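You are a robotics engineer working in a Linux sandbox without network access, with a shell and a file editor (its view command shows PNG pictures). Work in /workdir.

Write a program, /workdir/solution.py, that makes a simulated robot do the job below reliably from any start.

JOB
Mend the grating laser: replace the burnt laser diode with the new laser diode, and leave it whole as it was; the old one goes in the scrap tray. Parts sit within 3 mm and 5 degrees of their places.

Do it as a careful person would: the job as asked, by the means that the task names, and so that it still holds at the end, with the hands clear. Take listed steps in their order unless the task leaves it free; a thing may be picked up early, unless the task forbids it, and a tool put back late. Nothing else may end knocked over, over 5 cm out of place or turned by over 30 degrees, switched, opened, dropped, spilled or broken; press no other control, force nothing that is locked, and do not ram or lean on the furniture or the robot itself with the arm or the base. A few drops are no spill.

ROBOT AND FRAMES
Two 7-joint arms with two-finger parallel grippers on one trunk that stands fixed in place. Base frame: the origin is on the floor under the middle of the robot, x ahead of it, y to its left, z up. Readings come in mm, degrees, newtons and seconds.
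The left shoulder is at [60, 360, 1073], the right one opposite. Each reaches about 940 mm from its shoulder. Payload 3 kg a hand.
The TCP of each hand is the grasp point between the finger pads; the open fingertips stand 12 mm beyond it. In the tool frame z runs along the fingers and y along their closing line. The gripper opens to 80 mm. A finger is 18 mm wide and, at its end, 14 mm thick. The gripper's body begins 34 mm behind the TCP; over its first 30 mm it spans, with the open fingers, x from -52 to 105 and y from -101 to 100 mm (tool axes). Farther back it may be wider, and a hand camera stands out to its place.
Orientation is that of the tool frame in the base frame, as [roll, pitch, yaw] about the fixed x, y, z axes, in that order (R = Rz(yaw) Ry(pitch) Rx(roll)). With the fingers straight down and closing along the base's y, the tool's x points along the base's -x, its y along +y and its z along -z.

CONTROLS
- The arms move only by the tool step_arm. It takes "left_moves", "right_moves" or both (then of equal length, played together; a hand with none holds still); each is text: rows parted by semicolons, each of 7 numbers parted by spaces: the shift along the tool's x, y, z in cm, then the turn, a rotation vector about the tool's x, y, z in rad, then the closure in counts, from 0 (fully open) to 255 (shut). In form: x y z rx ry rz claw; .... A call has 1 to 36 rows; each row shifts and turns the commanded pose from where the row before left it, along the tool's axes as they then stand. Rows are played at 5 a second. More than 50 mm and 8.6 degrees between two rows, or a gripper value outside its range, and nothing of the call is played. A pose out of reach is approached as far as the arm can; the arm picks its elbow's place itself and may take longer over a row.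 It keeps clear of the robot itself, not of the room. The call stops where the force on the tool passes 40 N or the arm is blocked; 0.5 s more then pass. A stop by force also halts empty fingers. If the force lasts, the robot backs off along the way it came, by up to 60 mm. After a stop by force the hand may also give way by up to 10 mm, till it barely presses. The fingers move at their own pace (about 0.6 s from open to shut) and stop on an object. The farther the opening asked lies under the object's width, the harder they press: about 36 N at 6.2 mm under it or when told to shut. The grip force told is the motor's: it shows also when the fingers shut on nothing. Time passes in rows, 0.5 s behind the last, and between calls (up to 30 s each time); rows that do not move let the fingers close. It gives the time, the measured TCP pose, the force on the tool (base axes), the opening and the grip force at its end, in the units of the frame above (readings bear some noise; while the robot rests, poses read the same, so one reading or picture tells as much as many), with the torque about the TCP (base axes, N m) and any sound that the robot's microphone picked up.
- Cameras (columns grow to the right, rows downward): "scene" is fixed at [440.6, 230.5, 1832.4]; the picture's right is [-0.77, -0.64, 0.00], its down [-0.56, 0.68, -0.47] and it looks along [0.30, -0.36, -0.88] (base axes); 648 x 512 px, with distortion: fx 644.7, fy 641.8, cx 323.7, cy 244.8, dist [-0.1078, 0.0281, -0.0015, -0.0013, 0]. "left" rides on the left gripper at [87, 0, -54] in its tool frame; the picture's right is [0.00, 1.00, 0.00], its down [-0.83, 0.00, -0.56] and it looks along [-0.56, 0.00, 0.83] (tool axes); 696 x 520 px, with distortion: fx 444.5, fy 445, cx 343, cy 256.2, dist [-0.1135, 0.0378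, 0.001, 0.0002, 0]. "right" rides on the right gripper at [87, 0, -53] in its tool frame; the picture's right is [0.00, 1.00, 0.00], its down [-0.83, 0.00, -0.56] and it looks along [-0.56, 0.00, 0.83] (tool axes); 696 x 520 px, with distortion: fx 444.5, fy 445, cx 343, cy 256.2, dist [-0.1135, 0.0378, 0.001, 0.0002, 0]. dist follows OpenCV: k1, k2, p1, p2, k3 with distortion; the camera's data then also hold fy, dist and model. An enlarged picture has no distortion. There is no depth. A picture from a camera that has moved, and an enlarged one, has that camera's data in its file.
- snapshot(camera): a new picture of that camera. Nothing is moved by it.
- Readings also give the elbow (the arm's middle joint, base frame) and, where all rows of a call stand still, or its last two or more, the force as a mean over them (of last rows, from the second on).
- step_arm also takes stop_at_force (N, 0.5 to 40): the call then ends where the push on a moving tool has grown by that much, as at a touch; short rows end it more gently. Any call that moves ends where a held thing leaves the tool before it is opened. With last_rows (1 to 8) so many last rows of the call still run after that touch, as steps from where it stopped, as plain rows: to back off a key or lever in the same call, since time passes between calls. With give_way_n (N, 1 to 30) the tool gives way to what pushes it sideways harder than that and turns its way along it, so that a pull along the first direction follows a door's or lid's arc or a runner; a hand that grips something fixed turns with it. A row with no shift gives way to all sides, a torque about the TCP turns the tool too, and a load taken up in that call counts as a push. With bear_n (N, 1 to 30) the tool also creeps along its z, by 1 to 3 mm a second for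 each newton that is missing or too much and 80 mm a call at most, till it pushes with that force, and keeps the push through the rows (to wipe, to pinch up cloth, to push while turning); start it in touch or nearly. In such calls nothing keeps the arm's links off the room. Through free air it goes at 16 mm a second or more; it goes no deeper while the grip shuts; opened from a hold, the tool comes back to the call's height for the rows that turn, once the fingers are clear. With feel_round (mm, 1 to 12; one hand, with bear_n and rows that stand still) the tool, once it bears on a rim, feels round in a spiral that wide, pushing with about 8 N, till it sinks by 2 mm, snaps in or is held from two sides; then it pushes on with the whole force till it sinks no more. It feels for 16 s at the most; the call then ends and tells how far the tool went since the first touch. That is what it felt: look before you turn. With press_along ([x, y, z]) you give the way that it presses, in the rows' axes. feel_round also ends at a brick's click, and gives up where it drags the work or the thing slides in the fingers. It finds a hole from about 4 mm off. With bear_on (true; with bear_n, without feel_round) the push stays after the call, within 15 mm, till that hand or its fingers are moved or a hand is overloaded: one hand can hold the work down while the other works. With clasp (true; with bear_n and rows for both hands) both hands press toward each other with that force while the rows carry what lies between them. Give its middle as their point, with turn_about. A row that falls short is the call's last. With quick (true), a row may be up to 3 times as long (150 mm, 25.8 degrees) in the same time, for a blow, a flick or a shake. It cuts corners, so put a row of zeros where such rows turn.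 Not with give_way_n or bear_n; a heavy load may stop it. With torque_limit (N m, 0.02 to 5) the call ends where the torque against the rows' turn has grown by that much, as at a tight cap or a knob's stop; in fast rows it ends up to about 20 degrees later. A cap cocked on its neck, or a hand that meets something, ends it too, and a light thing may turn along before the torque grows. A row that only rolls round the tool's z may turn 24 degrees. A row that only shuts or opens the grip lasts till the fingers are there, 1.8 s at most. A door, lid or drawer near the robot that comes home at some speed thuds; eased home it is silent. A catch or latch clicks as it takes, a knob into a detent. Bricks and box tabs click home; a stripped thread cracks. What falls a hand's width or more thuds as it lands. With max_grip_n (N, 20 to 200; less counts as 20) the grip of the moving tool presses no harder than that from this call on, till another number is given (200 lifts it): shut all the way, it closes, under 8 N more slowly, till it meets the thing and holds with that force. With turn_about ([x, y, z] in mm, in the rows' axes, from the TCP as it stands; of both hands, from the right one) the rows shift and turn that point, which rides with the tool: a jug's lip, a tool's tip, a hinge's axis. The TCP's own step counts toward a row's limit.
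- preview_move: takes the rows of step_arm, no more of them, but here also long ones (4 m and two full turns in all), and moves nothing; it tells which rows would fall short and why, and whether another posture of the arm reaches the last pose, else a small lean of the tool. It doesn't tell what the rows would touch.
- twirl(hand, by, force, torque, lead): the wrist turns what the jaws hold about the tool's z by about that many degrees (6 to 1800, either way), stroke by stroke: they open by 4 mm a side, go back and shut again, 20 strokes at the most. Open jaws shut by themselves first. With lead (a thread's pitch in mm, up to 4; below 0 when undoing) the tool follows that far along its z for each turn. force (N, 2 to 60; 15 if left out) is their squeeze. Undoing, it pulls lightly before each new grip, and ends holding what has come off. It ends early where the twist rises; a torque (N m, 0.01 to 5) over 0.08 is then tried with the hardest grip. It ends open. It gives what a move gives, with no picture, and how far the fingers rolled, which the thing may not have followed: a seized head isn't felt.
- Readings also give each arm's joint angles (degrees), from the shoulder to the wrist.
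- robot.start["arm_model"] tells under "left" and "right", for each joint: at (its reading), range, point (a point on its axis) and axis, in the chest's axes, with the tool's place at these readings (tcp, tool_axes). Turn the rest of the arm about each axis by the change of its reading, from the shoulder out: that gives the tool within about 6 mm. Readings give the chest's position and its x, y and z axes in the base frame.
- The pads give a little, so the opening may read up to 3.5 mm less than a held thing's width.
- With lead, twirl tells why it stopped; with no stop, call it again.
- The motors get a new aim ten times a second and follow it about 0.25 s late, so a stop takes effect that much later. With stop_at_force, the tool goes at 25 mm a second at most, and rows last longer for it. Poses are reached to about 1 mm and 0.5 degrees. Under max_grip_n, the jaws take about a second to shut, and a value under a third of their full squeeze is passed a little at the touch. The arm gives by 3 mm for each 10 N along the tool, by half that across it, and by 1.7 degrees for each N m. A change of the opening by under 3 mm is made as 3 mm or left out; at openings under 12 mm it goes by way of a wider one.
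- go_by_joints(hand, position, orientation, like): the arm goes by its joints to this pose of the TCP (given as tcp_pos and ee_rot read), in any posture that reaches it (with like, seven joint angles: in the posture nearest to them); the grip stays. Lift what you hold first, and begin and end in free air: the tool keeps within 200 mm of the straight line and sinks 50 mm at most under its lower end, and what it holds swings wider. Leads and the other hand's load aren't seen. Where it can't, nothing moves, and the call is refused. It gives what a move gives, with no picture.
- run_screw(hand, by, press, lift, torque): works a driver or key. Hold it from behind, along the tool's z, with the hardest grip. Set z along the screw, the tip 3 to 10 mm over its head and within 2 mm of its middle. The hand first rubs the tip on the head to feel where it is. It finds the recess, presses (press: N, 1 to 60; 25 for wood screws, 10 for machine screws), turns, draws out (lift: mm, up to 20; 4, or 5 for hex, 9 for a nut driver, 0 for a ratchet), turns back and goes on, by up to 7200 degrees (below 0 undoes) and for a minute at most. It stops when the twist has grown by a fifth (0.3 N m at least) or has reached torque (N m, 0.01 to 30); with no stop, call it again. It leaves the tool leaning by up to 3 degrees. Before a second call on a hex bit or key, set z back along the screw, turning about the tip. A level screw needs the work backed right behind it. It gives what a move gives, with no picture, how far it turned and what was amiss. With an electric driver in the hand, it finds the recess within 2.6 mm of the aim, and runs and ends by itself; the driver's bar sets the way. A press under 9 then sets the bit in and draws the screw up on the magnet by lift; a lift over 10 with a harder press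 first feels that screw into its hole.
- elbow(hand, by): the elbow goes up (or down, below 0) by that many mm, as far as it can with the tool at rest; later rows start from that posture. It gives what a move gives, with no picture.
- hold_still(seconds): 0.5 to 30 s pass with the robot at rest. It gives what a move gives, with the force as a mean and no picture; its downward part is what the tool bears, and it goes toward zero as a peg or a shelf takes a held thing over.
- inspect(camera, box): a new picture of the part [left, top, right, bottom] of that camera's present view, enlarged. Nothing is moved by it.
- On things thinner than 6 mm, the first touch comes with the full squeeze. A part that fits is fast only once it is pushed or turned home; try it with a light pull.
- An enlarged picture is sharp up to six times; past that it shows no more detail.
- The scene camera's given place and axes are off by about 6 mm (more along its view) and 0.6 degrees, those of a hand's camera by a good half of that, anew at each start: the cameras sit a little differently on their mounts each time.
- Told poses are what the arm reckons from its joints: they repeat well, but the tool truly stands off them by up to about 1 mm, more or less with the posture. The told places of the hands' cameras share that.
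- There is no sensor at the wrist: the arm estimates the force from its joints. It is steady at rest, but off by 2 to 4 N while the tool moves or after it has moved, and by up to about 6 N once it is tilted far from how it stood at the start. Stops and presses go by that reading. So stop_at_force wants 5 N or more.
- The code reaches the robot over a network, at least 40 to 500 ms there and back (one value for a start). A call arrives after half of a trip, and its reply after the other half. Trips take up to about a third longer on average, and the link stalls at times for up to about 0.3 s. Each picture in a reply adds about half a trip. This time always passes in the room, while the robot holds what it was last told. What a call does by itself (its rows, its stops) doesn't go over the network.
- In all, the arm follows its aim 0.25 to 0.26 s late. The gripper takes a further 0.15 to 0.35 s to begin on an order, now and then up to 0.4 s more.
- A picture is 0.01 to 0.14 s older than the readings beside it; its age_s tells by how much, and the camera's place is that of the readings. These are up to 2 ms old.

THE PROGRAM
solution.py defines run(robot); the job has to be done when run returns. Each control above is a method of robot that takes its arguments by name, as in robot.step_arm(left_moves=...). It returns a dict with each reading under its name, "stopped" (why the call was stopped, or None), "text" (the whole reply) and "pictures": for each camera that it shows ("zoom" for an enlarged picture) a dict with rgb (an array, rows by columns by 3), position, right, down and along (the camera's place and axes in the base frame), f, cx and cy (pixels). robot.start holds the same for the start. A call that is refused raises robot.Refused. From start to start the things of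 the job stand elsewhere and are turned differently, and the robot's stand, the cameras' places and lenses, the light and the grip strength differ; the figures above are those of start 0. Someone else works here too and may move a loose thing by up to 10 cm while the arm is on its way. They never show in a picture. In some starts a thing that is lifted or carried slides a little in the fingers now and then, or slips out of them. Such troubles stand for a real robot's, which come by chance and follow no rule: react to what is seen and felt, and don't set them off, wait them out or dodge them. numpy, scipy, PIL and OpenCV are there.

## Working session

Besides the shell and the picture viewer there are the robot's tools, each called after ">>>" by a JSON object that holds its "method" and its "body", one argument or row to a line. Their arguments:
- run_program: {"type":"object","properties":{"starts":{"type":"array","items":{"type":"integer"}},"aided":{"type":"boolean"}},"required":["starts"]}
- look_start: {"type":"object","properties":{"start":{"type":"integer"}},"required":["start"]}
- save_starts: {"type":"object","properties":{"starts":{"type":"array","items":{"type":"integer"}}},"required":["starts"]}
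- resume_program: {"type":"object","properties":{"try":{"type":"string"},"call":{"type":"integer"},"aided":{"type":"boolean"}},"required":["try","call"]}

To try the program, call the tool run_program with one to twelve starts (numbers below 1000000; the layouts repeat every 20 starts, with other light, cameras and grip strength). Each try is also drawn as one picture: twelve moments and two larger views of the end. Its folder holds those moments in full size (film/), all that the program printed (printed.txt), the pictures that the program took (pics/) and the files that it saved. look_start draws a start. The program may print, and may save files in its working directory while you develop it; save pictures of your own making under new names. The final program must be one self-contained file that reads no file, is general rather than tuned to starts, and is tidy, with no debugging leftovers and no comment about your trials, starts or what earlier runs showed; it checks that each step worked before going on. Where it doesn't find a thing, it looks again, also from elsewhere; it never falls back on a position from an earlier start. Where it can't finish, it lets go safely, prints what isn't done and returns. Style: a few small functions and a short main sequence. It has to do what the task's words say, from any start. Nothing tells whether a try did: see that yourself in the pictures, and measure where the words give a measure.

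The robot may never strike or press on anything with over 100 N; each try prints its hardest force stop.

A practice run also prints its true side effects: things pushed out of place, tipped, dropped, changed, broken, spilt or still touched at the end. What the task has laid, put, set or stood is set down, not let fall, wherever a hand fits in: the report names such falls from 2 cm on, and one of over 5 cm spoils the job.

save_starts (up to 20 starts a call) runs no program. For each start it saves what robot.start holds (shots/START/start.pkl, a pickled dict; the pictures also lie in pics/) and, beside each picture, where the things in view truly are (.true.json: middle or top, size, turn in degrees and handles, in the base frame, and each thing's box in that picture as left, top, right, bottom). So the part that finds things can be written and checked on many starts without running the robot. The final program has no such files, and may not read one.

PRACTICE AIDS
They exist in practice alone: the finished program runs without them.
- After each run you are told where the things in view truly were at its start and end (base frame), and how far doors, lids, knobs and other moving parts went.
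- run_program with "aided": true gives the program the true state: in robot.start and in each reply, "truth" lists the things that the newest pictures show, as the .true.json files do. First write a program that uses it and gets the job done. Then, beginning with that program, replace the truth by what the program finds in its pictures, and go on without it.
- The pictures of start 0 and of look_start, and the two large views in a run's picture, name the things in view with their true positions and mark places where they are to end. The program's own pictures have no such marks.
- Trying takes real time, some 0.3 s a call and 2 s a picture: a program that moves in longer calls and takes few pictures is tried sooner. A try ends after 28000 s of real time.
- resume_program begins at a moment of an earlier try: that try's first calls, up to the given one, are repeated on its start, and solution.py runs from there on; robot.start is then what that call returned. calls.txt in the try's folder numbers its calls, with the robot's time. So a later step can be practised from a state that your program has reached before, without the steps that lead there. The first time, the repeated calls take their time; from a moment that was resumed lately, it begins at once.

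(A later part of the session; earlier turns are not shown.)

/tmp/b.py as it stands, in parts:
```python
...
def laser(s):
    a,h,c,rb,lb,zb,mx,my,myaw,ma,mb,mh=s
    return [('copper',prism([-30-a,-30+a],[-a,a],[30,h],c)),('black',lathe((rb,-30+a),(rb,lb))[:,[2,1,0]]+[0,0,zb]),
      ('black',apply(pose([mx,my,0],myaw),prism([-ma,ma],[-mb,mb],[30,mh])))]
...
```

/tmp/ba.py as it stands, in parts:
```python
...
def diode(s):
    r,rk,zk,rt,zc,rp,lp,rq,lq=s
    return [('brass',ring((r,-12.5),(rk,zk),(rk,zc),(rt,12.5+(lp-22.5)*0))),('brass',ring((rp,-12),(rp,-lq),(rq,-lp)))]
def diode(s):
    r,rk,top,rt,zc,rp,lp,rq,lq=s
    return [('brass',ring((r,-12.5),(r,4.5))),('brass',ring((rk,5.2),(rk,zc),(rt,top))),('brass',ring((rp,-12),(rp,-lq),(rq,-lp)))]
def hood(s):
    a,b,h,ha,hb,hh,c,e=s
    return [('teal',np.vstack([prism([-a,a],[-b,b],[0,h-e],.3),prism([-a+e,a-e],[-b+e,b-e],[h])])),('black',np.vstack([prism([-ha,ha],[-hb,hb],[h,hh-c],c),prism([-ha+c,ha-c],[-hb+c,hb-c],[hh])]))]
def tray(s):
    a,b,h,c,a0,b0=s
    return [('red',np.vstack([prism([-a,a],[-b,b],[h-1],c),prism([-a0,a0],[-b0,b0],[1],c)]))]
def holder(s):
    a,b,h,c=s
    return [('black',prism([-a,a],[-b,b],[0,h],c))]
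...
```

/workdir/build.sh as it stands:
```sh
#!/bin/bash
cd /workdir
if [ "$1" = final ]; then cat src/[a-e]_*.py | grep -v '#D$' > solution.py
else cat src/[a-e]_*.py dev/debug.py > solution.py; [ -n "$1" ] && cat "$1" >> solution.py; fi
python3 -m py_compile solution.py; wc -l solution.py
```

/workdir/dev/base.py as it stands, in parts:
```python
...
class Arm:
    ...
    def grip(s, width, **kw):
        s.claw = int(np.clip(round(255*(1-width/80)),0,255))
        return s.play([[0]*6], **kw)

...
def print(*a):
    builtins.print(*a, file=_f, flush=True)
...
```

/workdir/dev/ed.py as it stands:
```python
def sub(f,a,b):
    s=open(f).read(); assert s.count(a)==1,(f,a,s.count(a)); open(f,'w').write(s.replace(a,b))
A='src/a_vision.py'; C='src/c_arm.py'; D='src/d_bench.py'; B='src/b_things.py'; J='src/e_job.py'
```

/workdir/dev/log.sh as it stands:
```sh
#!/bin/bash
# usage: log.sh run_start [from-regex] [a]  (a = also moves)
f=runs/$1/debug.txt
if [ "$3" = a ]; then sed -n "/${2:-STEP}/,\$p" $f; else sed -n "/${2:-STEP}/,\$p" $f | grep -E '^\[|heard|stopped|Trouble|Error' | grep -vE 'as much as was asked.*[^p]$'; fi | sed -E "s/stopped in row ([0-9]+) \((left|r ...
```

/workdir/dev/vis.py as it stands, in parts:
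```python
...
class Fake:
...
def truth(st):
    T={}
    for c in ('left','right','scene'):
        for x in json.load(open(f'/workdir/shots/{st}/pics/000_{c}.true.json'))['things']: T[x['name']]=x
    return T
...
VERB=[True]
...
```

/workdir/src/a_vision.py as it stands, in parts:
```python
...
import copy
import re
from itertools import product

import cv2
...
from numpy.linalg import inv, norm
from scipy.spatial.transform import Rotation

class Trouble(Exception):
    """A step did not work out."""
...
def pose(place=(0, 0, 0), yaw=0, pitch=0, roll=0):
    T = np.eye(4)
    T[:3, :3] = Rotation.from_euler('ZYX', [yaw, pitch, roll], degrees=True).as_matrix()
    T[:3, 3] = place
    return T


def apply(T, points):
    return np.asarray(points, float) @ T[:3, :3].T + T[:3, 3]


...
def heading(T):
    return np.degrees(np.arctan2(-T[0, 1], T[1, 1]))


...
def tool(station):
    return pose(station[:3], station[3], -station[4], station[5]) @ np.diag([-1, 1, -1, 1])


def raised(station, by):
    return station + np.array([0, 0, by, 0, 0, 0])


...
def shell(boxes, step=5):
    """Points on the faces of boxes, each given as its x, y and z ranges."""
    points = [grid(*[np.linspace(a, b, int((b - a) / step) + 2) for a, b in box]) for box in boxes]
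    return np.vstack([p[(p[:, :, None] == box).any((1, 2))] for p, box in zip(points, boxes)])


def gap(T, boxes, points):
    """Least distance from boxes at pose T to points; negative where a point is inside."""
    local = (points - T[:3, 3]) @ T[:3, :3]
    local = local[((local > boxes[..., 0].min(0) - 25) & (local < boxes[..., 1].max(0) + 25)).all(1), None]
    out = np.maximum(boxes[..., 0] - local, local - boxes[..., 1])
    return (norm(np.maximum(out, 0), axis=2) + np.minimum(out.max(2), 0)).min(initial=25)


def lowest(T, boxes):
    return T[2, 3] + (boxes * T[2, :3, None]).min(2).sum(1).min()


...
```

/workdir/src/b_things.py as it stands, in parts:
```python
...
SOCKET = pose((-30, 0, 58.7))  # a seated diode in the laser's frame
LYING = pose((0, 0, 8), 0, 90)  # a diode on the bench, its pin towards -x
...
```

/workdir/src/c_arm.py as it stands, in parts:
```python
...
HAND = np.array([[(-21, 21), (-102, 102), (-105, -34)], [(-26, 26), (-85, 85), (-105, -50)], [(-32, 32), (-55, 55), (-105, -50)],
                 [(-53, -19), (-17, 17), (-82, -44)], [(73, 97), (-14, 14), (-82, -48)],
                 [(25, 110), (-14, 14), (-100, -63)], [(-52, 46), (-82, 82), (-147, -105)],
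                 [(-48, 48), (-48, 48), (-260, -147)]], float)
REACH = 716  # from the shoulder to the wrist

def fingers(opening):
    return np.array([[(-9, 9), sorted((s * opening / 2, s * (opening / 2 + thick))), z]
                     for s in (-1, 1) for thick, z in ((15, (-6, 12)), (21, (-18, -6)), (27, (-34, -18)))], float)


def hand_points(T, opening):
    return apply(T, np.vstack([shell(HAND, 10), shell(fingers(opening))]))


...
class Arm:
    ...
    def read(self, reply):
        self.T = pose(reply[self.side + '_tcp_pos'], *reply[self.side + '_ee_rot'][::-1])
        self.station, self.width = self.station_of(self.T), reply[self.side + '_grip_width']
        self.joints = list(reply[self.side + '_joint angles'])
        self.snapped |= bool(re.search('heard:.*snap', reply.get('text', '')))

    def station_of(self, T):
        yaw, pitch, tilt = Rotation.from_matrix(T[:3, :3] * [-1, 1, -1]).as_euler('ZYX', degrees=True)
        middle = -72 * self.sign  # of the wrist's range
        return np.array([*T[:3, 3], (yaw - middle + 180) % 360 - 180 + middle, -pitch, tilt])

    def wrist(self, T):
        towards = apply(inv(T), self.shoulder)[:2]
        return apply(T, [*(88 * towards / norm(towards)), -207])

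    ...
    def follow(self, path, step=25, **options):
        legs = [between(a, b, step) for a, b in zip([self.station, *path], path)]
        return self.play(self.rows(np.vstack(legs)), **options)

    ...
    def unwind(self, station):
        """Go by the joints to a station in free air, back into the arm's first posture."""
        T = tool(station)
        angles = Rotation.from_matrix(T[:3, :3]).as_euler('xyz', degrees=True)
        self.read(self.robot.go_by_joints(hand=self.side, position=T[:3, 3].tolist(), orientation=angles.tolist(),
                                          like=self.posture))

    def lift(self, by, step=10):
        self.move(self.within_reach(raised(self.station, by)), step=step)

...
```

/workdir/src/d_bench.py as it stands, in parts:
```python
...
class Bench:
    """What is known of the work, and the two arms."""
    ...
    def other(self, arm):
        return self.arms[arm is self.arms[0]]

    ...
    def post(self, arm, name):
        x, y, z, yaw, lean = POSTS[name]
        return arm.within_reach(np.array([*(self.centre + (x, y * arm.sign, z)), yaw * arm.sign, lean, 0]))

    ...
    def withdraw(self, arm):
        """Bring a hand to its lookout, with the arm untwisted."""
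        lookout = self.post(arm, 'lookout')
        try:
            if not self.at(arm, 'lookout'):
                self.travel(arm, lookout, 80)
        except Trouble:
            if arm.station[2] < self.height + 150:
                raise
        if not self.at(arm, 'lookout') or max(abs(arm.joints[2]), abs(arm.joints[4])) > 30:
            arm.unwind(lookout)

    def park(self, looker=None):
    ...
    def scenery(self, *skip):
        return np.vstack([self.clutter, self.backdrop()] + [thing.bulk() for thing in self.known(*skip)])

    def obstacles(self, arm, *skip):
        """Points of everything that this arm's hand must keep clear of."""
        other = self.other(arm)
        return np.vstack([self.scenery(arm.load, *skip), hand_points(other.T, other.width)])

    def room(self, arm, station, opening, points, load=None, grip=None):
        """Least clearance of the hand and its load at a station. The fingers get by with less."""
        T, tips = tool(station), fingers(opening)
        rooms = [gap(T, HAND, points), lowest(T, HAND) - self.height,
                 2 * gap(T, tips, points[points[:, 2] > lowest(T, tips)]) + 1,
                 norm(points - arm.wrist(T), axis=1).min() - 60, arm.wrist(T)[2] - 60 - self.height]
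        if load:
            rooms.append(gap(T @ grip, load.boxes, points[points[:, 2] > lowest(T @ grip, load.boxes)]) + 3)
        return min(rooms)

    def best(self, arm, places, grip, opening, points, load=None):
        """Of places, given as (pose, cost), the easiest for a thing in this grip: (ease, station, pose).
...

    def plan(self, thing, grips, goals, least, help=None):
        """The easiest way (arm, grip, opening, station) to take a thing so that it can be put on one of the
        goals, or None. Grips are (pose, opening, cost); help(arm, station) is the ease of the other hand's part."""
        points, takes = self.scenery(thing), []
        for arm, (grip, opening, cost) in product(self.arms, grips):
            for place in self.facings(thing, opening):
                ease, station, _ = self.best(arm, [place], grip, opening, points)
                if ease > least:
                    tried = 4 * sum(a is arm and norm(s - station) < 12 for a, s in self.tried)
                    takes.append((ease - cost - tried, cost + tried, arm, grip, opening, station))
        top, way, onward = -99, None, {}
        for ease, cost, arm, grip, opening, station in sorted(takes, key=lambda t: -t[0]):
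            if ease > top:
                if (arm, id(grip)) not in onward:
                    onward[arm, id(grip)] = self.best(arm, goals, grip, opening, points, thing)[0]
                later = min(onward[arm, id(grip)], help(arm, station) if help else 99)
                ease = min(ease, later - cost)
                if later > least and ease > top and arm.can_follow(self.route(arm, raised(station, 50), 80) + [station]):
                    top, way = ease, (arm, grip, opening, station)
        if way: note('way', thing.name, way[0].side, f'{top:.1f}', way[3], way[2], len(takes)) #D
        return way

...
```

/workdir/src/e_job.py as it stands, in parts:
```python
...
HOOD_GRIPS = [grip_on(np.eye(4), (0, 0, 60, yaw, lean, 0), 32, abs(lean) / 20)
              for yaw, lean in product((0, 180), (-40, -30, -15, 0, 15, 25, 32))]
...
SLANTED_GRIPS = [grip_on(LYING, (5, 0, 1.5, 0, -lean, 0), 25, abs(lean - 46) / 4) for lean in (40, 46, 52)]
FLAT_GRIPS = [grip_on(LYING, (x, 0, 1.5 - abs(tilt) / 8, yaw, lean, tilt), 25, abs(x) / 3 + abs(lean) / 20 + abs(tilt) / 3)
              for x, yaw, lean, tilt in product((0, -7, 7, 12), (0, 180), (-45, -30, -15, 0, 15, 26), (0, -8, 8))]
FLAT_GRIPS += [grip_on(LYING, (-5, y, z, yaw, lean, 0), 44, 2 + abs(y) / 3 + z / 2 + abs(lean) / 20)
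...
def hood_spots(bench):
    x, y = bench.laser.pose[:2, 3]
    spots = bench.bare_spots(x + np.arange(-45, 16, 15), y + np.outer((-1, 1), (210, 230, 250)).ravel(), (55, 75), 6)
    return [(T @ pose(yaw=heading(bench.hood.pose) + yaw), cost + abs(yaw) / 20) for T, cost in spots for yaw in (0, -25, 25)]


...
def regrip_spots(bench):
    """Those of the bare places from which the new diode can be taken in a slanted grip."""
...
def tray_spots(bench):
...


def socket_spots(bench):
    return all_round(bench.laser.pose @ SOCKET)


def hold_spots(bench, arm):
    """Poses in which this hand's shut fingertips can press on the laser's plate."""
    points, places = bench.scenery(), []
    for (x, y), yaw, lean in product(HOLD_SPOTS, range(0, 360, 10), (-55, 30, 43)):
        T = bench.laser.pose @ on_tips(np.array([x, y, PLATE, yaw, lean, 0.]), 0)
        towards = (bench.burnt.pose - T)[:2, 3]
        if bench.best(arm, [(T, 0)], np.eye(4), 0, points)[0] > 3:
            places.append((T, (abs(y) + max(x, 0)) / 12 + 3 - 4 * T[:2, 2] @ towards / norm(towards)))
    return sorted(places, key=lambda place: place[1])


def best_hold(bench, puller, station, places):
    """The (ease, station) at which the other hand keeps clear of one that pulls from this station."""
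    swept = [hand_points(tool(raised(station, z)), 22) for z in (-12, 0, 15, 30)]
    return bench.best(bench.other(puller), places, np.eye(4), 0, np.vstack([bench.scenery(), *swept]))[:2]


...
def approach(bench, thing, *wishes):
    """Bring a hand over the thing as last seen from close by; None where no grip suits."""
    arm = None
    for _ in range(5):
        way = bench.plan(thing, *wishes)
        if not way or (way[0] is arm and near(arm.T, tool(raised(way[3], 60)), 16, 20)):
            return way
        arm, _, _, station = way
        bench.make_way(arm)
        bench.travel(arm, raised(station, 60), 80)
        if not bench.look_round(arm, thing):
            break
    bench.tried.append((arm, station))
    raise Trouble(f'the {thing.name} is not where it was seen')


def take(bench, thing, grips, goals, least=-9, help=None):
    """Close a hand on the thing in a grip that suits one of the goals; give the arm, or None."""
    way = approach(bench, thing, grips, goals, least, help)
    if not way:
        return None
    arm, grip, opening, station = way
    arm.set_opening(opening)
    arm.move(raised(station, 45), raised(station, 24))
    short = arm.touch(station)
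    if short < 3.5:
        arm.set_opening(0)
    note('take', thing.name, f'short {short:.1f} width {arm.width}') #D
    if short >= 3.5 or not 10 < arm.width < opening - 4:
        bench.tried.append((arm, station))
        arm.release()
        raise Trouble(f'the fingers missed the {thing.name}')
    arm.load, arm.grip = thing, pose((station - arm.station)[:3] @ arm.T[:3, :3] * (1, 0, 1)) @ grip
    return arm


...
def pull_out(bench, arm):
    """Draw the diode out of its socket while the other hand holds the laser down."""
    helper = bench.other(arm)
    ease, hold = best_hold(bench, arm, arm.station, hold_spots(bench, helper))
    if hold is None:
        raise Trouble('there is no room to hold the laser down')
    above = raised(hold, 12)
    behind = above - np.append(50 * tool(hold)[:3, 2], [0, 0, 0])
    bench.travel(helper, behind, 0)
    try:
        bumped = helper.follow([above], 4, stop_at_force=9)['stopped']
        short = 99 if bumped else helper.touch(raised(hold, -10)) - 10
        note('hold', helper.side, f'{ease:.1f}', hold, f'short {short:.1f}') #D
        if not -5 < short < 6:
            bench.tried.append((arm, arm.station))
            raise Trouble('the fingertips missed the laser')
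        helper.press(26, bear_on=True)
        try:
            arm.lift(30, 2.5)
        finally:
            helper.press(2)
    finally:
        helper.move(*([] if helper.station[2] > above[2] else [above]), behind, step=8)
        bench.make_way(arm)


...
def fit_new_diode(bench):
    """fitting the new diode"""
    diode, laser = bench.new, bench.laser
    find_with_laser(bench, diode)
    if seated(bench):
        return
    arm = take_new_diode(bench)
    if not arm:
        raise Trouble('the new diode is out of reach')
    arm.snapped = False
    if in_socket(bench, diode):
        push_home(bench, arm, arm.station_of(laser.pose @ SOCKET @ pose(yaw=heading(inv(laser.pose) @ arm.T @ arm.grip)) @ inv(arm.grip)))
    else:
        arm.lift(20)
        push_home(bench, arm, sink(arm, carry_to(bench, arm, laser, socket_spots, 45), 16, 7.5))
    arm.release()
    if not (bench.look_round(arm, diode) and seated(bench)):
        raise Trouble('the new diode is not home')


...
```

```bash
cd /workdir; python3 - <<'E'
exec(open('dev/ed.py').read())
sub(A,"import re\n","import re\nfrom contextlib import suppress\n")
sub(D,"            arm.unwind(lookout)\n","            with suppress(arm.robot.Refused):\n                arm.unwind(lookout)\n")
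sub(D,"""least, help=None):""","least, aid=None):"); sub(D,"cost); help(arm","cost); aid(arm"); sub(D,"help(arm, station) if help else","aid(arm, station) if aid else")
sub(D,"""        points, takes = self.scenery(thing), []
""","""        points, takes = self.scenery(thing), []
        facings = {opening: self.facings(thing, opening) for opening in {grip[1] for grip in grips}}
""")
sub(D,"for place in self.facings(thing, opening):","for place in facings[opening]:")
sub(J,"least=-9, help=None","least=-9, aid=None"); sub(J,"goals, least, help)","goals, least, aid)")
sub(J,"arm.station_of(laser.pose @ SOCKET @ pose(yaw=heading(inv(laser.pose) @ arm.T @ arm.grip)) @ inv(arm.grip)))","raised(arm.station, (laser.pose @ SOCKET - diode.pose)[2, 3]))")
sub(C,"        self.joints = list(reply[self.side + '_joint angles'])\n","        self.joints, self.force = list(reply[self.side + '_joint angles']), norm(reply[self.side + '_force'])\n")
sub(J,"""            arm.lift(30, 2.5)
        finally:""","""            arm.lift(30, 2.5)
            if arm.force > 13:
                arm.follow([station], 2.5)
                raise Trouble('the burnt diode sits fast')
        finally:""")
sub(J,"""    helper = bench.other(arm)
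    ease, hold = best_hold(bench, arm, arm.station, hold_spots""","""    helper, station = bench.other(arm), arm.station
    ease, hold = best_hold(bench, arm, station, hold_spots""")
sub(J,"bench.tried.append((arm, arm.station))\n            raise Trouble('the fingertips","bench.tried.append((arm, station))\n            raise Trouble('the fingertips")
E
cat > dev/offplan.py <<'E'
exec(open('/workdir/dev/vis.py').read())
np.set_printoptions(precision=0)
VERB[0]=False
def place(arm,st,w=80):
    arm.station=np.array(st,float); arm.T=tool(st); arm.width=w
def setup(st):
    rb=Fake(st); b=Bench(rb); Tr=truth(st); P=lambda n,z:pose([*Tr[n]['centre'][:2],z],Tr[n]['yaw']) if n in Tr else None
    b.laser.pose=P('grating laser',870); b.hood.pose=b.laser.pose@pose((0,0,24)); b.tray.pose=P('scrap tray',870); b.holder.pose=P('diode holder',870)
    b.centre=b.laser.pose[:3,3]-(50,0,0)
    for a in b.arms: place(a,b.post(a,'lookout'))
    ly=b.laser.pose[1,3]
    b.roughness=lambda T,r: 0.02 if T[1,3]<ly-100 else .3
    if 'ball driver' in Tr:
        b.clutter=apply(P('ball driver',870),shell([[(-85,-15),(-11,11),(20,24)]]))
    return b,Tr
LAST={}
def note(*a,shot=None): LAST[a[0]]=a
def desc(w): return 'NONE' if not w else f'{w[0].side[0]} e{LAST["way"][3]} y{w[3][3]:.0f} l{w[3][4]:.0f} t{w[3][5]:.0f} o{w[2]}'
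def check(b,D,tag):
    t=time.time()
    spots=hood_spots(b); w=b.plan(b.hood,HOOD_GRIPS,spots,-9); out=f'{tag:2} hood {desc(w)}'
    b.hood.pose=b.best(w[0],spots,w[1],30,b.obstacles(w[0],b.hood),b.hood)[2] if w else spots[0][0]
    b.burnt.pose=b.laser.pose@SOCKET
    places={arm:hold_spots(b,b.other(arm)) for arm in b.arms}
    w=b.plan(b.burnt,SLANTED_GRIPS,tray_spots(b),-9,lambda arm,st: best_hold(b,arm,st,places[arm])[0])
    if w:
        e,h=best_hold(b,w[0],w[3],places[w[0]])
        pts=np.vstack([hand_points(tool(raised(w[3],z)),15) for z in range(-12,31,6)])
        out+=f' | burnt {desc(w)} hold e{e:.1f} y{h[3]:.0f} l{h[4]:.0f} {apply(inv(b.laser.pose),h[:3])[:2]} gap {gap(tool(h),np.vstack([HAND,fingers(0)]),pts):.0f} {time.time()-t:.0f}s'
    else: out+=f' | NO PULL {[len(p) for p in places.values()]}'
    b.burnt.pose=None
    for T in D:
        b.new.pose=T; w=b.plan(b.new,SLANTED_GRIPS,socket_spots(b),4)
        if w: out+=f' | direct {desc(w)}'
        else:
            sp=regrip_spots(b); w=b.plan(b.new,FLAT_GRIPS,sp,-9); out+=f' | stage {desc(w)}'
    print(out,f'{time.time()-t:.0f}s',flush=True)
if __name__=='__main__':
  for st in map(int,sys.argv[1:]) if sys.argv[1:] else range(20):
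    b,Tr=setup(st); d=Tr['new laser diode']
    D=[pose([*d['centre'][:2],870],d['yaw']+e)@LYING@pose((0,0,5)) for e in (90,-90)]; b.new.pose=D[0]
    check(b,D,st)
E
./build.sh; export OMP_NUM_THREADS=1 OPENBLAS_NUM_THREADS=1; python3 dev/offplan.py 0 1 2 3 4 5 6 7 8 9 > /tmp/o1 2>&1 & python3 dev/offplan.py 10 11 12 13 14 15 16 17 18 19 > /tmp/o2 2>&1; wait; cat /tmp/o1 /tmp/o2
```

```text
1163 solution.py
 0 hood l e7.3 y-72 l32 t-0 o32 | burnt l e6.5 y-108 l50 t0 o25 hold e8.0 y48 l30 [ -6. -31.] gap 14 33s | stage l e-3.5 y-179 l-20 t0 o44 | stage l e3.4 y-179 l-20 t0 o44 36s
 1 hood r e12.1 y93 l-0 t0 o32 | burnt l e6.0 y-87 l44 t-0 o25 hold e6.0 y113 l30 [  8. -23.] gap 13 41s | stage r e11.8 y143 l-0 t0 o25 | stage r e11.3 y143 l-0 t0 o25 48s
 2 hood r e12.1 y59 l-0 t0 o32 | burnt l e1.7 y-97 l50 t0 o25 hold e5.4 y59 l30 [ 4. 26.] gap 17 43s | direct r e5.2 y84 l-40 t-0 o25 | stage r e9.1 y174 l-0 t0 o44 46s
 3 hood l e6.0 y-77 l32 t-0 o32 | burnt l e6.1 y-101 l44 t0 o25 hold e6.1 y53 l43 [ -6. -31.] gap 11 33s | stage l e9.6 y-166 l-0 t0 o25 | direct l e11.1 y-151 l-40 t0 o25 36s
 4 hood r e12.1 y65 l-0 t0 o32 | burnt l e5.7 y-103 l44 t0 o25 hold e5.7 y85 l30 [  8. -23.] gap 11 43s | direct l e2.6 y38 l-40 t-0 o25 | stage r e8.8 y128 l-0 t0 o44 46s
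 5 hood r e12.1 y101 l-0 t0 o32 | burnt l e3.5 y-79 l44 t0 o25 hold e6.0 y121 l30 [  8. -23.] gap 13 23s | stage r e10.3 y188 l-0 t0 o25 | stage r e10.9 y8 l15 t-0 o25 28s
 6 hood r e11.3 y85 l15 t-0 o32 | burnt l e5.2 y-83 l44 t-0 o25 hold e5.7 y105 l30 [  8. -23.] gap 11 36s | stage r e4.8 y166 l-30 t8 o25 | stage l e2.8 y-179 l-15 t8 o25 39s
 7 hood r e10.8 y94 l25 t0 o32 | burnt l e5.3 y-74 l44 t-0 o25 hold e5.7 y114 l30 [  8. -23.] gap 11 18s | stage r e-5.6 y209 l-27 t0 o44 | stage r e-4.6 y209 l-27 t0 o44 20s
 8 hood r e10.8 y88 l25 t0 o32 | burnt l e6.0 y-92 l44 t0 o25 hold e6.0 y108 l30 [  8. -23.] gap 13 27s | stage l e9.6 y-32 l-0 t0 o25 | stage l e8.1 y-32 l15 t0 o25 31s
 9 hood r e10.8 y86 l25 t0 o32 | burnt l e4.5 y-82 l50 t-0 o25 hold e6.0 y106 l30 [  8. -23.] gap 13 41s | stage l e9.1 y-53 l-0 t0 o25 | stage l e9.0 y-53 l-0 t0 o25 46s
10 hood r e11.3 y33 l15 t0 o32 | burnt l e-0.0 y-111 l44 t0 o25 hold e0.4 y43 l30 [ 4. 26.] gap 15 54s | stage l e10.3 y-173 l-0 t0 o25 | stage l e10.3 y7 l-0 t0 o25 59s
11 hood r e10.8 y83 l25 t-0 o32 | burnt l e5.7 y-85 l44 t0 o25 hold e5.7 y103 l30 [  8. -23.] gap 11 55s | stage r e9.1 y-22 l-0 t0 o44 | stage r e9.1 y-22 l-0 t0 o44 61s
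12 hood r e11.3 y105 l15 t0 o32 | burnt l e6.5 y-111 l50 t0 o25 hold e8.0 y45 l30 [ -6. -31.] gap 14 34s | stage r e8.3 y-19 l-0 t0 o44 | stage r e8.3 y-19 l-0 t0 o44 40s
13 hood r e8.3 y90 l32 t0 o32 | burnt l e3.5 y-114 l44 t0 o25 hold e5.4 y50 l30 [ -6. -31.] gap 14 32s | stage l e2.8 y-45 l-0 t0 o44 | stage l e2.8 y-45 l15 t0 o44 38s
14 hood r e9.1 y122 l-40 t0 o32 | burnt l e6.3 y-94 l50 t0 o25 hold e8.0 y62 l30 [ -6. -31.] gap 14 31s | stage r e11.6 y7 l-0 t0 o25 | stage r e11.6 y7 l-0 t0 o25 36s
15 hood r e11.3 y93 l15 t0 o32 | burnt l e6.0 y-87 l44 t-0 o25 hold e6.0 y113 l30 [  8. -23.] gap 13 25s | stage r e6.5 y10 l-0 t0 o25 | stage r e6.7 y25 l-0 t-8 o25 30s
16 hood r e12.1 y87 l-0 t0 o32 | burnt l e6.0 y-93 l44 t0 o25 hold e6.0 y107 l30 [  8. -23.] gap 13 34s | stage r e8.9 y140 l-0 t0 o44 | stage r e9.2 y50 l-0 t0 o25 40s
17 hood r e11.3 y81 l15 t0 o32 | burnt l e5.7 y-87 l44 t0 o25 hold e5.7 y101 l30 [  8. -23.] gap 11 38s | stage NONE | stage l e-2.3 y-67 l-0 t0 o25 42s
18 hood r e11.3 y36 l15 t0 o32 | burnt r e0.1 y96 l44 t0 o25 hold e0.1 y-54 l43 [ -6. -31.] gap 4 31s | stage r e6.5 y111 l-0 t0 o44 | stage r e6.5 y111 l-0 t0 o44 36s
19 hood l e8.4 y-90 l32 t0 o32 | burnt l e3.7 y-102 l44 t0 o25 hold e3.7 y50 l43 [ -6. -31.] gap 10 39s | stage l e11.0 y-12 l-0 t0 o25 | stage l e11.0 y-12 l-0 t0 o25 44s
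```

```bash
cd /workdir; python3 - <<'E'
exec(open('dev/ed.py').read())
sub(C,"REACH = 716","HAND_SHELL = shell(HAND, 10)\nREACH = 716")
sub(C,"np.vstack([shell(HAND, 10), shell(fingers(opening))])","np.vstack([HAND_SHELL, shell(fingers(opening))])")
sub(J,"""        if bench.best(arm, [(T, 0)], np.eye(4), 0, points)[0] > 3:
            places.append((T, (abs(y) + max(x, 0)) / 12 + 3 - 4 * T[:2, 2] @ towards / norm(towards)))
    return sorted(places, key=lambda place: place[1])
""","""        ease = bench.best(arm, [(T, 0)], np.eye(4), 0, points)[0]
        if ease > 3:
            places.append((T, (abs(y) + max(x, 0)) / 12 + 8 - .5 * ease - 4 * T[:2, 2] @ towards / norm(towards)))
    return sorted(places, key=lambda place: place[1])[:40]
""")
sub(J,"""    swept = [hand_points(tool(raised(station, z)), 22) for z in (-12, 0, 15, 30)]
    return bench.best(bench.other(puller), places, np.eye(4), 0, np.vstack([bench.scenery(), *swept]))[:2]
""","""    swept = np.vstack([hand_points(tool(raised(station, z)), 22) for z in (-12, 0, 15, 30)])
    return bench.best(bench.other(puller), places, np.eye(4), 0, swept)[:2]
""")
sub(J,"product((0, -7, 7, 12), (0, 180)","product((0, -7, 7, -12, 12), (0, 180)")
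E
cat > /tmp/p.py <<'E'
import sys; sys.argv=['x','11']
import cProfile,pstats
src=open('/workdir/dev/offplan.py').read()
g={'__name__':'__main__'}
cProfile.runctx(src,g,g,'/tmp/prof'); pstats.Stats('/tmp/prof').sort_stats('cumtime').print_stats(16)
E
export OMP_NUM_THREADS=1 OPENBLAS_NUM_THREADS=1; python3 /tmp/p.py | cut -c1-200 | grep -v '^$'
```

```text
11 hood r e10.8 y83 l25 t-0 o32 | burnt l e6.6 y-85 l44 t0 o25 hold e6.6 y93 l30 [  8. -23.] gap 14 34s | stage r e9.1 y-22 l-0 t0 o44 | stage r e9.1 y-22 l-0 t0 o44 43s
Mon Dec 28 19:41:18 2026    /tmp/prof
         5899906 function calls (5882412 primitive calls) in 43.831 seconds
   Ordered by: cumulative time
   List reduced from 2255 to 16 due to restriction <16>
   ncalls  tottime  percall  cumtime  percall filename:lineno(function)
    389/1    0.033    0.000   43.833   43.833 {built-in method builtins.exec}
        1    0.001    0.001   43.145   43.145 <string>:19(check)
     5920    0.158    0.000   42.516    0.007 <string>:140(best)
        6    0.012    0.002   40.043    6.674 <string>:155(plan)
     6754    2.362    0.000   37.625    0.006 <string>:130(room)
    14250   12.959    0.001   32.176    0.002 <string>:103(gap)
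       59    0.001    0.000   31.179    0.528 <string>:64(best_hold)
       58    0.001    0.000   31.013    0.535 <string>:25(<lambda>)
   223727   19.615    0.000   19.615    0.000 {method 'reduce' of 'numpy.ufunc' objects}
    28614    0.034    0.000   10.761    0.000 {method 'max' of 'numpy.ndarray' objects}
26542/24142    0.022    0.000    3.276    0.000 {built-in method builtins.max}
    14250    0.018    0.000    2.494    0.000 {method 'all' of 'numpy.ndarray' objects}
    12194    0.142    0.000    2.034    0.000 <string>:53(slack)
```

```bash
cd /workdir; python3 - <<'E'
exec(open('dev/ed.py').read())
s=open(A).read(); i=s.index("    local = (points - T[:3, 3]) @ T[:3, :3]\n    local = local[(("); j=s.index("def lowest(")
s=s[:i]+'''    local, low, high = T[:3, :3].T @ points.T - (T[:3, 3] @ T[:3, :3])[:, None], boxes[..., :1], boxes[..., 1:]
    local = local.compress(((local > low.min(0) - 15) & (local < high.max(0) + 15)).all(0), axis=1)
    out = np.maximum(low - local, local - high)
    return (norm(np.maximum(out, 0), axis=1) + np.minimum(out.max(1), 0)).min(initial=15)


'''+s[j:]
open(A,'w').write(s)
sub(D,"""norm(points - arm.wrist(T), axis=1).min() - 60,""","""cdist([wrist], points).min() - 60,""")
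sub(D,"arm.wrist(T)[2] - 60 - self.height]","wrist[2] - 60 - self.height]")
sub(D,"        T, tips = tool(station), fingers(opening)\n","        T, tips = tool(station), fingers(opening)\n        wrist = arm.wrist(T)\n")
sub(A,"from scipy.spatial.transform","from scipy.spatial.distance import cdist\nfrom scipy.spatial.transform")
E
export OMP_NUM_THREADS=1 OPENBLAS_NUM_THREADS=1; python3 /tmp/p.py | cut -c1-200 | grep -v '^$' | head -14
```

```text
11 hood r e10.8 y83 l25 t-0 o32 | burnt l e6.6 y-85 l44 t0 o25 hold e6.6 y93 l30 [  8. -23.] gap 14 9s | stage r e9.1 y-22 l-0 t0 o44 | stage r e9.1 y-22 l-0 t0 o44 13s
Mon Dec 28 19:41:44 2026    /tmp/prof
         5691289 function calls (5673795 primitive calls) in 13.615 seconds
   Ordered by: cumulative time
   List reduced from 2258 to 16 due to restriction <16>
   ncalls  tottime  percall  cumtime  percall filename:lineno(function)
    389/1    0.024    0.000   13.617   13.617 {built-in method builtins.exec}
        1    0.001    0.001   13.071   13.071 <string>:19(check)
     5920    0.133    0.000   12.608    0.002 <string>:141(best)
        6    0.008    0.001   11.633    1.939 <string>:156(plan)
     6754    1.517    0.000    8.382    0.001 <string>:130(room)
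       59    0.001    0.000    7.818    0.133 <string>:64(best_hold)
       58    0.001    0.000    7.777    0.134 <string>:25(<lambda>)
    14250    3.986    0.000    5.817    0.000 <string>:104(gap)
```

```bash
cd /workdir; ./build.sh
```

```text
1167 solution.py
```

>>> {"method": "run_program", "body": {
  "starts": [14,5,17,13],
  "aided": true
}}

```text
start 14: the program ran to its end; ended at 446 s after 209 calls; force stops 0; side effects: none; picture: runs/014_start14/film.png
truly, at the start (base frame, mm): grating laser middle [759.0, -26.0, 895.0], turned -58.0 degrees; laser hood middle [757.0, -27.0, 932.0], turned -58.0 degrees; new laser diode middle [658.0, 96.0, 878.0], turned -83.0 degrees; ecdl scrap top [570.0, -26.0, 874.0], turned 31.0 degrees; ball driver middle [647.0, 263.0, 881.0], turned 80.0 degrees; diode holder middle [590.0, 68.0, 879.0], turned -90.0 degrees; white lint-free cloth middle [732.0, -248.0, 871.0], its own corners [[615.0, -379.0, 874.0], [854.0, -367.0, 871.0], [844.0, -125.0, 871.0], [605.0, -137.0, 871.0]], 100% lying open; scrap tray middle [570.0, -26.0, 881.0], turned 31.0 degrees; cap middle [970.0, 250.0, 999.0], turned 0.0 degrees; lab bottle middle [970.0, 250.0, 938.0], turned 0.0 degrees
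truly, at the end (base frame, mm): grating laser middle [759.0, -26.0, 895.0], turned -58.0 degrees; laser hood middle [758.0, -27.0, 932.0], turned -58.0 degrees; new laser diode middle [743.0, 0.0, 924.0], turned -126.0 degrees; burnt laser diode middle [564.0, -24.0, 882.0], turned 26.0 degrees; ecdl scrap top [570.0, -26.0, 874.0], turned 31.0 degrees; scrap tray middle [570.0, -26.0, 881.0], turned 31.0 degrees; white lint-free cloth middle [732.0, -248.0, 871.0], its own corners [[615.0, -379.0, 874.0], [854.0, -367.0, 871.0], [844.0, -125.0, 871.0], [605.0, -137.0, 871.0]], 100% lying open; ball driver middle [647.0, 263.0, 881.0], turned 80.0 degrees
truly, parts that move: top tool cabinet drawer slides from 0 (shut) to 445 (open) mm: 0 at the start, 0 to 0 on the way, 0 at the end; second tool cabinet drawer slides from 0 (shut) to 445 (open) mm: 0 at the start, 0 to 0 on the way, 0 at the end; top optics cabinet drawer slides from 0 (shut) to 445 (open) mm: 0 at the start, 0 to 0 on the way, 0 at the end
fit_new_diode: the new diode is not where it was seen
The laser is mended.

start 5: the program ran to its end; ended at 321 s after 192 calls; force stops 0; side effects: none; picture: runs/014_start5/film.png
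truly, at the start (base frame, mm): grating laser middle [741.0, -136.0, 895.0], turned -79.0 degrees; laser hood middle [739.0, -137.0, 932.0], turned -79.0 degrees; new laser diode middle [670.0, -4.0, 878.0], turned 98.0 degrees; ecdl scrap top [611.0, -111.0, 874.0], turned 2.0 degrees; ball driver middle [647.0, 163.0, 881.0], turned 80.0 degrees; white lint-free cloth middle [732.0, -348.0, 871.0], its own corners [[615.0, -479.0, 874.0], [854.0, -467.0, 871.0], [844.0, -225.0, 871.0], [605.0, -237.0, 871.0]], 100% lying open; diode holder middle [618.0, -34.0, 879.0], turned -80.0 degrees; scrap tray middle [611.0, -111.0, 881.0], turned 2.0 degrees; cap middle [970.0, 150.0, 999.0], turned 0.0 degrees; lab bottle middle [970.0, 150.0, 938.0], turned 0.0 degrees; top tool cabinet drawer middle [732.0, -290.0, 744.0], slid to 0.0 (shut 0.0, open 445.0); laser leaflet middle [973.0, -279.0, 1003.0], turned -92.0 degrees
truly, at the end (base frame, mm): grating laser middle [741.0, -136.0, 895.0], turned -79.0 degrees; laser hood middle [739.0, -137.0, 932.0], turned -79.0 degrees; new laser diode middle [735.0, -106.0, 924.0], turned -140.0 degrees; burnt laser diode middle [613.0, -109.0, 882.0], turned -40.0 degrees; ecdl scrap top [611.0, -111.0, 874.0], turned 2.0 degrees; white lint-free cloth middle [732.0, -348.0, 871.0], its own corners [[615.0, -479.0, 874.0], [854.0, -467.0, 871.0], [844.0, -225.0, 871.0], [605.0, -237.0, 871.0]], 100% lying open; scrap tray middle [611.0, -111.0, 881.0], turned 2.0 degrees; ball driver middle [647.0, 163.0, 881.0], turned 80.0 degrees
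truly, parts that move: top tool cabinet drawer slides from 0 (shut) to 445 (open) mm: 0 at the start, 0 to 0 on the way, 0 at the end; second tool cabinet drawer slides from 0 (shut) to 445 (open) mm: 0 at the start, 0 to 0 on the way, 0 at the end; top optics cabinet drawer slides from 0 (shut) to 445 (open) mm: 0 at the start, 0 to 0 on the way, 0 at the end; third tool cabinet drawer slides from 0 (shut) to 445 (open) mm: 0 at the start, 0 to 0 on the way, 0 at the end
fit_new_diode: the left hand did not get through: stopped in row 11 (left hand): the arm was blocked (forearm on something outside); the commanded pos
fit_new_diode: the left hand did not get through: stopped in row 11 (left hand): the arm was blocked; the commanded pose is now the measured one
fit_new_diode: the left hand did not get through: stopped in row 11 (left hand): the arm was blocked; the commanded pose is now the measured one
fit_new_diode: the left hand did not get through: stopped in row 11 (left hand): the arm was blocked (forearm on something outside); the commanded pos
The laser is mended.

start 17: the program ran to its end; ended at 426 s after 232 calls; force stops 0; side effects: none; picture: runs/014_start17/film.png
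truly, at the start (base frame, mm): grating laser middle [752.0, -14.0, 895.0], turned -99.0 degrees; laser hood middle [751.0, -14.0, 932.0], turned -99.0 degrees; new laser diode middle [567.0, 44.0, 878.0], turned 23.0 degrees; ecdl scrap top [591.0, -35.0, 874.0], turned -90.0 degrees; ball driver middle [647.0, 263.0, 881.0], turned 80.0 degrees; white lint-free cloth middle [732.0, -248.0, 871.0], its own corners [[615.0, -379.0, 874.0], [854.0, -367.0, 871.0], [844.0, -125.0, 871.0], [605.0, -137.0, 871.0]], 100% lying open; scrap tray middle [591.0, -35.0, 881.0], turned -90.0 degrees; diode holder middle [609.0, 67.0, 879.0], turned -92.0 degrees; cap middle [970.0, 250.0, 999.0], turned 0.0 degrees
truly, at the end (base frame, mm): grating laser middle [753.0, -14.0, 895.0], turned -99.0 degrees; laser hood middle [752.0, -223.0, 909.0], turned -99.0 degrees; new laser diode middle [757.0, 16.0, 924.0], turned 94.0 degrees; burnt laser diode middle [596.0, -33.0, 882.0], turned 95.0 degrees; ecdl scrap top [591.0, -35.0, 874.0], turned -90.0 degrees; ball driver middle [647.0, 263.0, 881.0], turned 80.0 degrees; diode holder middle [615.0, 71.0, 879.0], turned -91.0 degrees; scrap tray middle [591.0, -35.0, 881.0], turned -90.0 degrees; white lint-free cloth middle [732.0, -248.0, 870.0], its own corners [[615.0, -379.0, 874.0], [854.0, -367.0, 871.0], [844.0, -125.0, 871.0], [605.0, -137.0, 871.0]], 100% lying open
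truly, parts that move: top tool cabinet drawer slides from 0 (shut) to 445 (open) mm: 0 at the start, 0 to 0 on the way, 0 at the end; second tool cabinet drawer slides from 0 (shut) to 445 (open) mm: 0 at the start, 0 to 0 on the way, 0 at the end; top optics cabinet drawer slides from 0 (shut) to 445 (open) mm: 0 at the start, 0 to 0 on the way, 0 at the end; second optics cabinet drawer slides from 0 (shut) to 445 (open) mm: 0 at the start, 0 to 0 on the way, 0 at the end
fit_new_diode: the fingers missed the new diode
fit_new_diode: the fingers missed the new diode
fit_new_diode: the fingers missed the new diode
close_laser: the hood is out of reach
close_laser: the hood is out of reach
close_laser: the hood is out of reach
close_laser: the hood is out of reach
close_laser: the hood is out of reach
close_laser: the hood is out of reach
Not done: putting the hood back

start 13: the program ran to its end; ended at 164 s after 111 calls; force stops 0; side effects: none; picture: runs/014_start13/film.png
truly, at the start (base frame, mm): grating laser middle [761.0, 71.0, 895.0], turned -90.0 degrees; laser hood middle [760.0, 71.0, 932.0], turned -90.0 degrees; new laser diode middle [615.0, 124.0, 878.0], turned -37.0 degrees; ecdl scrap top [635.0, 49.0, 874.0], turned -174.0 degrees; scrap tray middle [635.0, 49.0, 881.0], turned -174.0 degrees; ball driver middle [647.0, 363.0, 881.0], turned 80.0 degrees; white lint-free cloth middle [732.0, -148.0, 871.0], its own corners [[615.0, -279.0, 874.0], [854.0, -267.0, 871.0], [844.0, -25.0, 871.0], [605.0, -37.0, 871.0]], 100% lying open; diode holder middle [583.0, 151.0, 879.0], turned -70.0 degrees; top tool cabinet drawer middle [732.0, -90.0, 744.0], slid to 0.0 (shut 0.0, open 445.0)
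truly, at the end (base frame, mm): grating laser middle [761.0, 71.0, 895.0], turned -90.0 degrees; laser hood middle [759.0, -179.0, 909.0], turned -90.0 degrees; new laser diode middle [615.0, 124.0, 878.0], turned -37.0 degrees; burnt laser diode middle [631.0, 49.0, 882.0], turned -36.0 degrees; ecdl scrap top [635.0, 49.0, 874.0], turned -174.0 degrees; ball driver middle [647.0, 363.0, 881.0], turned 80.0 degrees; diode holder middle [583.0, 151.0, 879.0], turned -70.0 degrees; white lint-free cloth middle [732.0, -148.0, 871.0], its own corners [[615.0, -279.0, 874.0], [854.0, -267.0, 871.0], [844.0, -25.0, 871.0], [605.0, -37.0, 871.0]], 100% lying open; scrap tray middle [635.0, 49.0, 881.0], turned -174.0 degrees
truly, parts that move: top tool cabinet drawer slides from 0 (shut) to 445 (open) mm: 0 at the start, 0 to 0 on the way, 0 at the end; second tool cabinet drawer slides from 0 (shut) to 445 (open) mm: 0 at the start, 0 to 0 on the way, 0 at the end
fit_new_diode: the new diode is out of reach
fit_new_diode: the new diode is out of reach
fit_new_diode: the new diode is out of reach
fit_new_diode: the new diode is out of reach
fit_new_diode: the new diode is out of reach
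fit_new_diode: the new diode is out of reach
Not done: fitting the new diode, putting the hood back
```

```bash
cd /workdir; W=250 dev/log.sh 014_start5 "STEP fit_new_diode 0" a | grep -v "look .* \(scrap\|diode holder\|laser\)" | head -50
```

```text
[81] STEP fit_new_diode 0 
 <82> l t 141.1 n 3 [611.5 -111.3 943. ] [179.8 -22.2 50.6] F [-1.6 0.1 0.4] w 23.8 J [66 44 -28 79 -4 62 -83] 
 <83> l t 146.5 n 20 [478.1 93.8 1198.5] [-179.8 7.9 137.9] F [0.6 -1.2 0.1] w 79.5 J [70 -20 -33 120 -11 70 -1] 
 <85> r t 151.6 n 14 [475.7 -366.8 1198. ] [179.9 7.9 -137.9] F [0.3 1.5 0.8] w 79.9 J [17 -31 -16 131 -3 73 -39] 
[89] look right new diode 0.42 0.73 [672.9 -0.5 875. ] yaw 7.4 z [0.992, 0.129, 0.0] ERR [-2.1 2.8 -3. ] ty 98.0 tilt 90 s26
[89] seated [-114.1 -39.1 -50.7] 
[91] way new diode right 11.1 [672.9 -0.5 882.4 7.4 15. 0. ] 25 965 
 <92> l t 157.9 n 12 [414.5 286.1 1197.9] [-179.9 20.3 124.2] F [-0.9 0.6 -1.4] w 79.5 J [35 -49 -22 144 -5 66 -37] stopped in row 11 (left hand): the arm was blocked (forearm on something outside); the commanded pose is now the measured one
[92] TROUBLE the left hand did not get through: stopped in row 11 (left hand): the arm was blocked (forearm on something outside); the commanded pose is now the measured one 
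 <93> l t 161.2 n 13 [475.7 93.8 1197.6] [179.9 7.8 137.9] F [0.2 -0.8 0.1] w 79.5 J [39 -17 -6 120 -1 69 -9] 
[93] STEP fit_new_diode 1 
[97] look right new diode 0.45 0.73 [672.9 -0.5 875. ] yaw 7.5 z [0.992, 0.13, 0.0] ERR [-2.1 2.9 -3. ] ty 98.0 tilt 90 s28
[97] seated [-113.6 -39.7 -49.9] 
[99] way new diode right 11.1 [672.9 -0.5 882.4 7.5 15. 0. ] 25 966 
 <100> l t 167.3 n 12 [413.2 292.9 1196.9] [179.8 20.9 123.6] F [-1.7 -1.9 1.1] w 79.5 J [34 -50 -23 145 -4 66 -39] stopped in row 11 (left hand): the arm was blocked; the commanded pose is now the measured one
[100] TROUBLE the left hand did not get through: stopped in row 11 (left hand): the arm was blocked; the commanded pose is now the measured one 
 <101> l t 170.7 n 13 [475.6 92.9 1198.8] [-179.9 8. 137.8] F [0.3 -0.5 0.1] w 79.5 J [38 -17 -5 120 0 69 -9] 
[101] STEP fit_new_diode 2 
[105] look right new diode 0.42 0.73 [672.3 -1.4 875.8] yaw 7.5 z [0.991, 0.131, 0.0] ERR [-2.7 2. -2.2] ty 98.0 tilt 90 s30
[105] seated [-112.9 -40.3 -49.3] 
[107] way new diode right 11.1 [672.3 -1.4 883.2 7.5 15. 0. ] 25 994 
 <108> l t 177.0 n 12 [409.8 299.7 1197.7] [179.9 21.2 122.8] F [0. -0.9 0.2] w 79.5 J [33 -51 -23 145 -4 67 -41] stopped in row 11 (left hand): the arm was blocked; the commanded pose is now the measured one
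[108] TROUBLE the left hand did not get through: stopped in row 11 (left hand): the arm was blocked; the commanded pose is now the measured one 
 <109> l t 178.1 n 13 [410.4 299. 1197.9] [179.9 21.3 122.8] F [0.7 -0.7 0.3] w 79.5 J [33 -51 -23 145 -4 67 -41] stopped in row 3 (left hand): the arm was blocked; the commanded pose is now the measured one
[110] STEP fit_new_diode 3 
[114] look right new diode 0.45 0.73 [673.4 0.4 874.3] yaw 7.5 z [0.991, 0.13, 0.0] ERR [-1.6 3.7 -3.7] ty 98.0 tilt 90 s32
[114] seated [-114.2 -39. -50.6] 
[116] way new diode right 11.1 [673.4 0.4 881.8 7.5 15. 0. ] 25 932 
 <117> l t 187.4 n 12 [412.4 296.5 1192.4] [179.8 20.5 122.6] F [-0.2 -1.1 0.8] w 79.5 J [30 -49 -21 146 -2 66 -42] stopped in row 11 (left hand): the arm was blocked (forearm on something outside); the commanded pose is now the measured one
[117] TROUBLE the left hand did not get through: stopped in row 11 (left hand): the arm was blocked (forearm on something outside); the commanded pose is now the measured one 
 <118> l t 190.6 n 13 [476.4 92.4 1198.4] [179.9 8. 137.9] F [0.8 0.1 -0.7] w 79.5 J [34 -17 -1 120 1 69 -10] 
[118] STEP fit_new_diode 4 
[122] look right new diode 0.45 0.73 [673.3 0.4 874.4] yaw 7.4 z [0.992, 0.129, 0.0] ERR [-1.7 3.8 -3.6] ty 98.0 tilt 90 s34
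[122] seated [-114.5 -38.9 -50.7] 
[124] way new diode right 11.1 [673.3 0.4 881.8 7.4 15. 0. ] 25 936 
 <125> l t 197.0 n 12 [406.4 313.9 1198.4] [-180. 21.9 122.1] F [-0.8 -0.3 0.8] w 79.5 J [29 -51 -22 146 -2 68 -45] 
 <126> r t 202.5 n 24 [672.7 1. 942.5] [-180. 14.7 -172.6] F [0.6 -0.7 -0.9] w 79.9 J [32 30 -1 100 -9 37 30] 
[128] look right new diode 0.89 0.85 [674.7 -3.2 877.7] yaw 7.7 z [0.991, 0.135, 0.0] ERR [-0.3 0.1 -0.3] ty 98.0 tilt 90 s35
[129] way new diode right 11.0 [674.7 -3.2 885.2 7.7 15. -0. ] 25 1016 
 <130> r t 207.1 n 1 [672.7 0.7 942.3] [-179.9 15. -172.6] F [0.9 -0.7 -0.7] w 24.8 J [32 30 -1 100 -9 37 31] 
 <131> r t 208.5 n 4 [674.8 -2.7 908.8] [-179.9 15. -172.1] F [1. -0.2 -1. ] w 24.8 J [32 33 -1 100 -10 33 30] 
 <132> r t 211.1 n 10 [675. -2.8 885.4] [179.6 15.1 -172.2] F [0.1 -2.3 -0.5] w 24.8 J [32 35 -1 101 -10 30 31] sf7 
 <133> r t 212.3 n 1 [675. -2.7 885.5] [179.6 15.1 -172.2] F [0.2 -2.3 -0.3] w 14.9 J [32 35 -1 101 -10 30 31] 
[133] take new diode short 0.2 width 14.9 
 <134> r t 214.0 n 5 [675.1 -2.8 905.3] [179.6 15.1 -172.2] F [-0.2 1. -1.3] w 14.9 J [32 33 -1 101 -9 32 30] 
[134] carry new diode 11.8 [566.9 -289.5 884.2 72. 15. 0. ] 
 <135> r t 218.1 n 17 [565.1 -289.5 914.8] [179.7 15. -108.4] F [1.3 -0.9 -0.7] w 14.9 J [-15 6 21 138 22 31 -85] 
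[137] grip new diode 0.80 [-0.3 0.3 -0.4] yaw 0.0 z [-0.004, -0.004, 1.0] ERR [-0. 0.1 0.4] ty 161.0 tilt 90 s37
 <138> r t 220.3 n 3 [567.2 -289.3 905.7] [-179.7 14.6 -107.7] F [1.4 -0.9 -0.5] w 14.9 J [-14 8 21 138 21 30 -85] 
 <139> r t 223.1 n 13 [568.1 -289.1 885.5] [-179.6 14.6 -107.8] F [0.9 -1. -0.8] w 14.9 J [-14 11 20 138 21 27 -85] sf6 TOUCH11 
```

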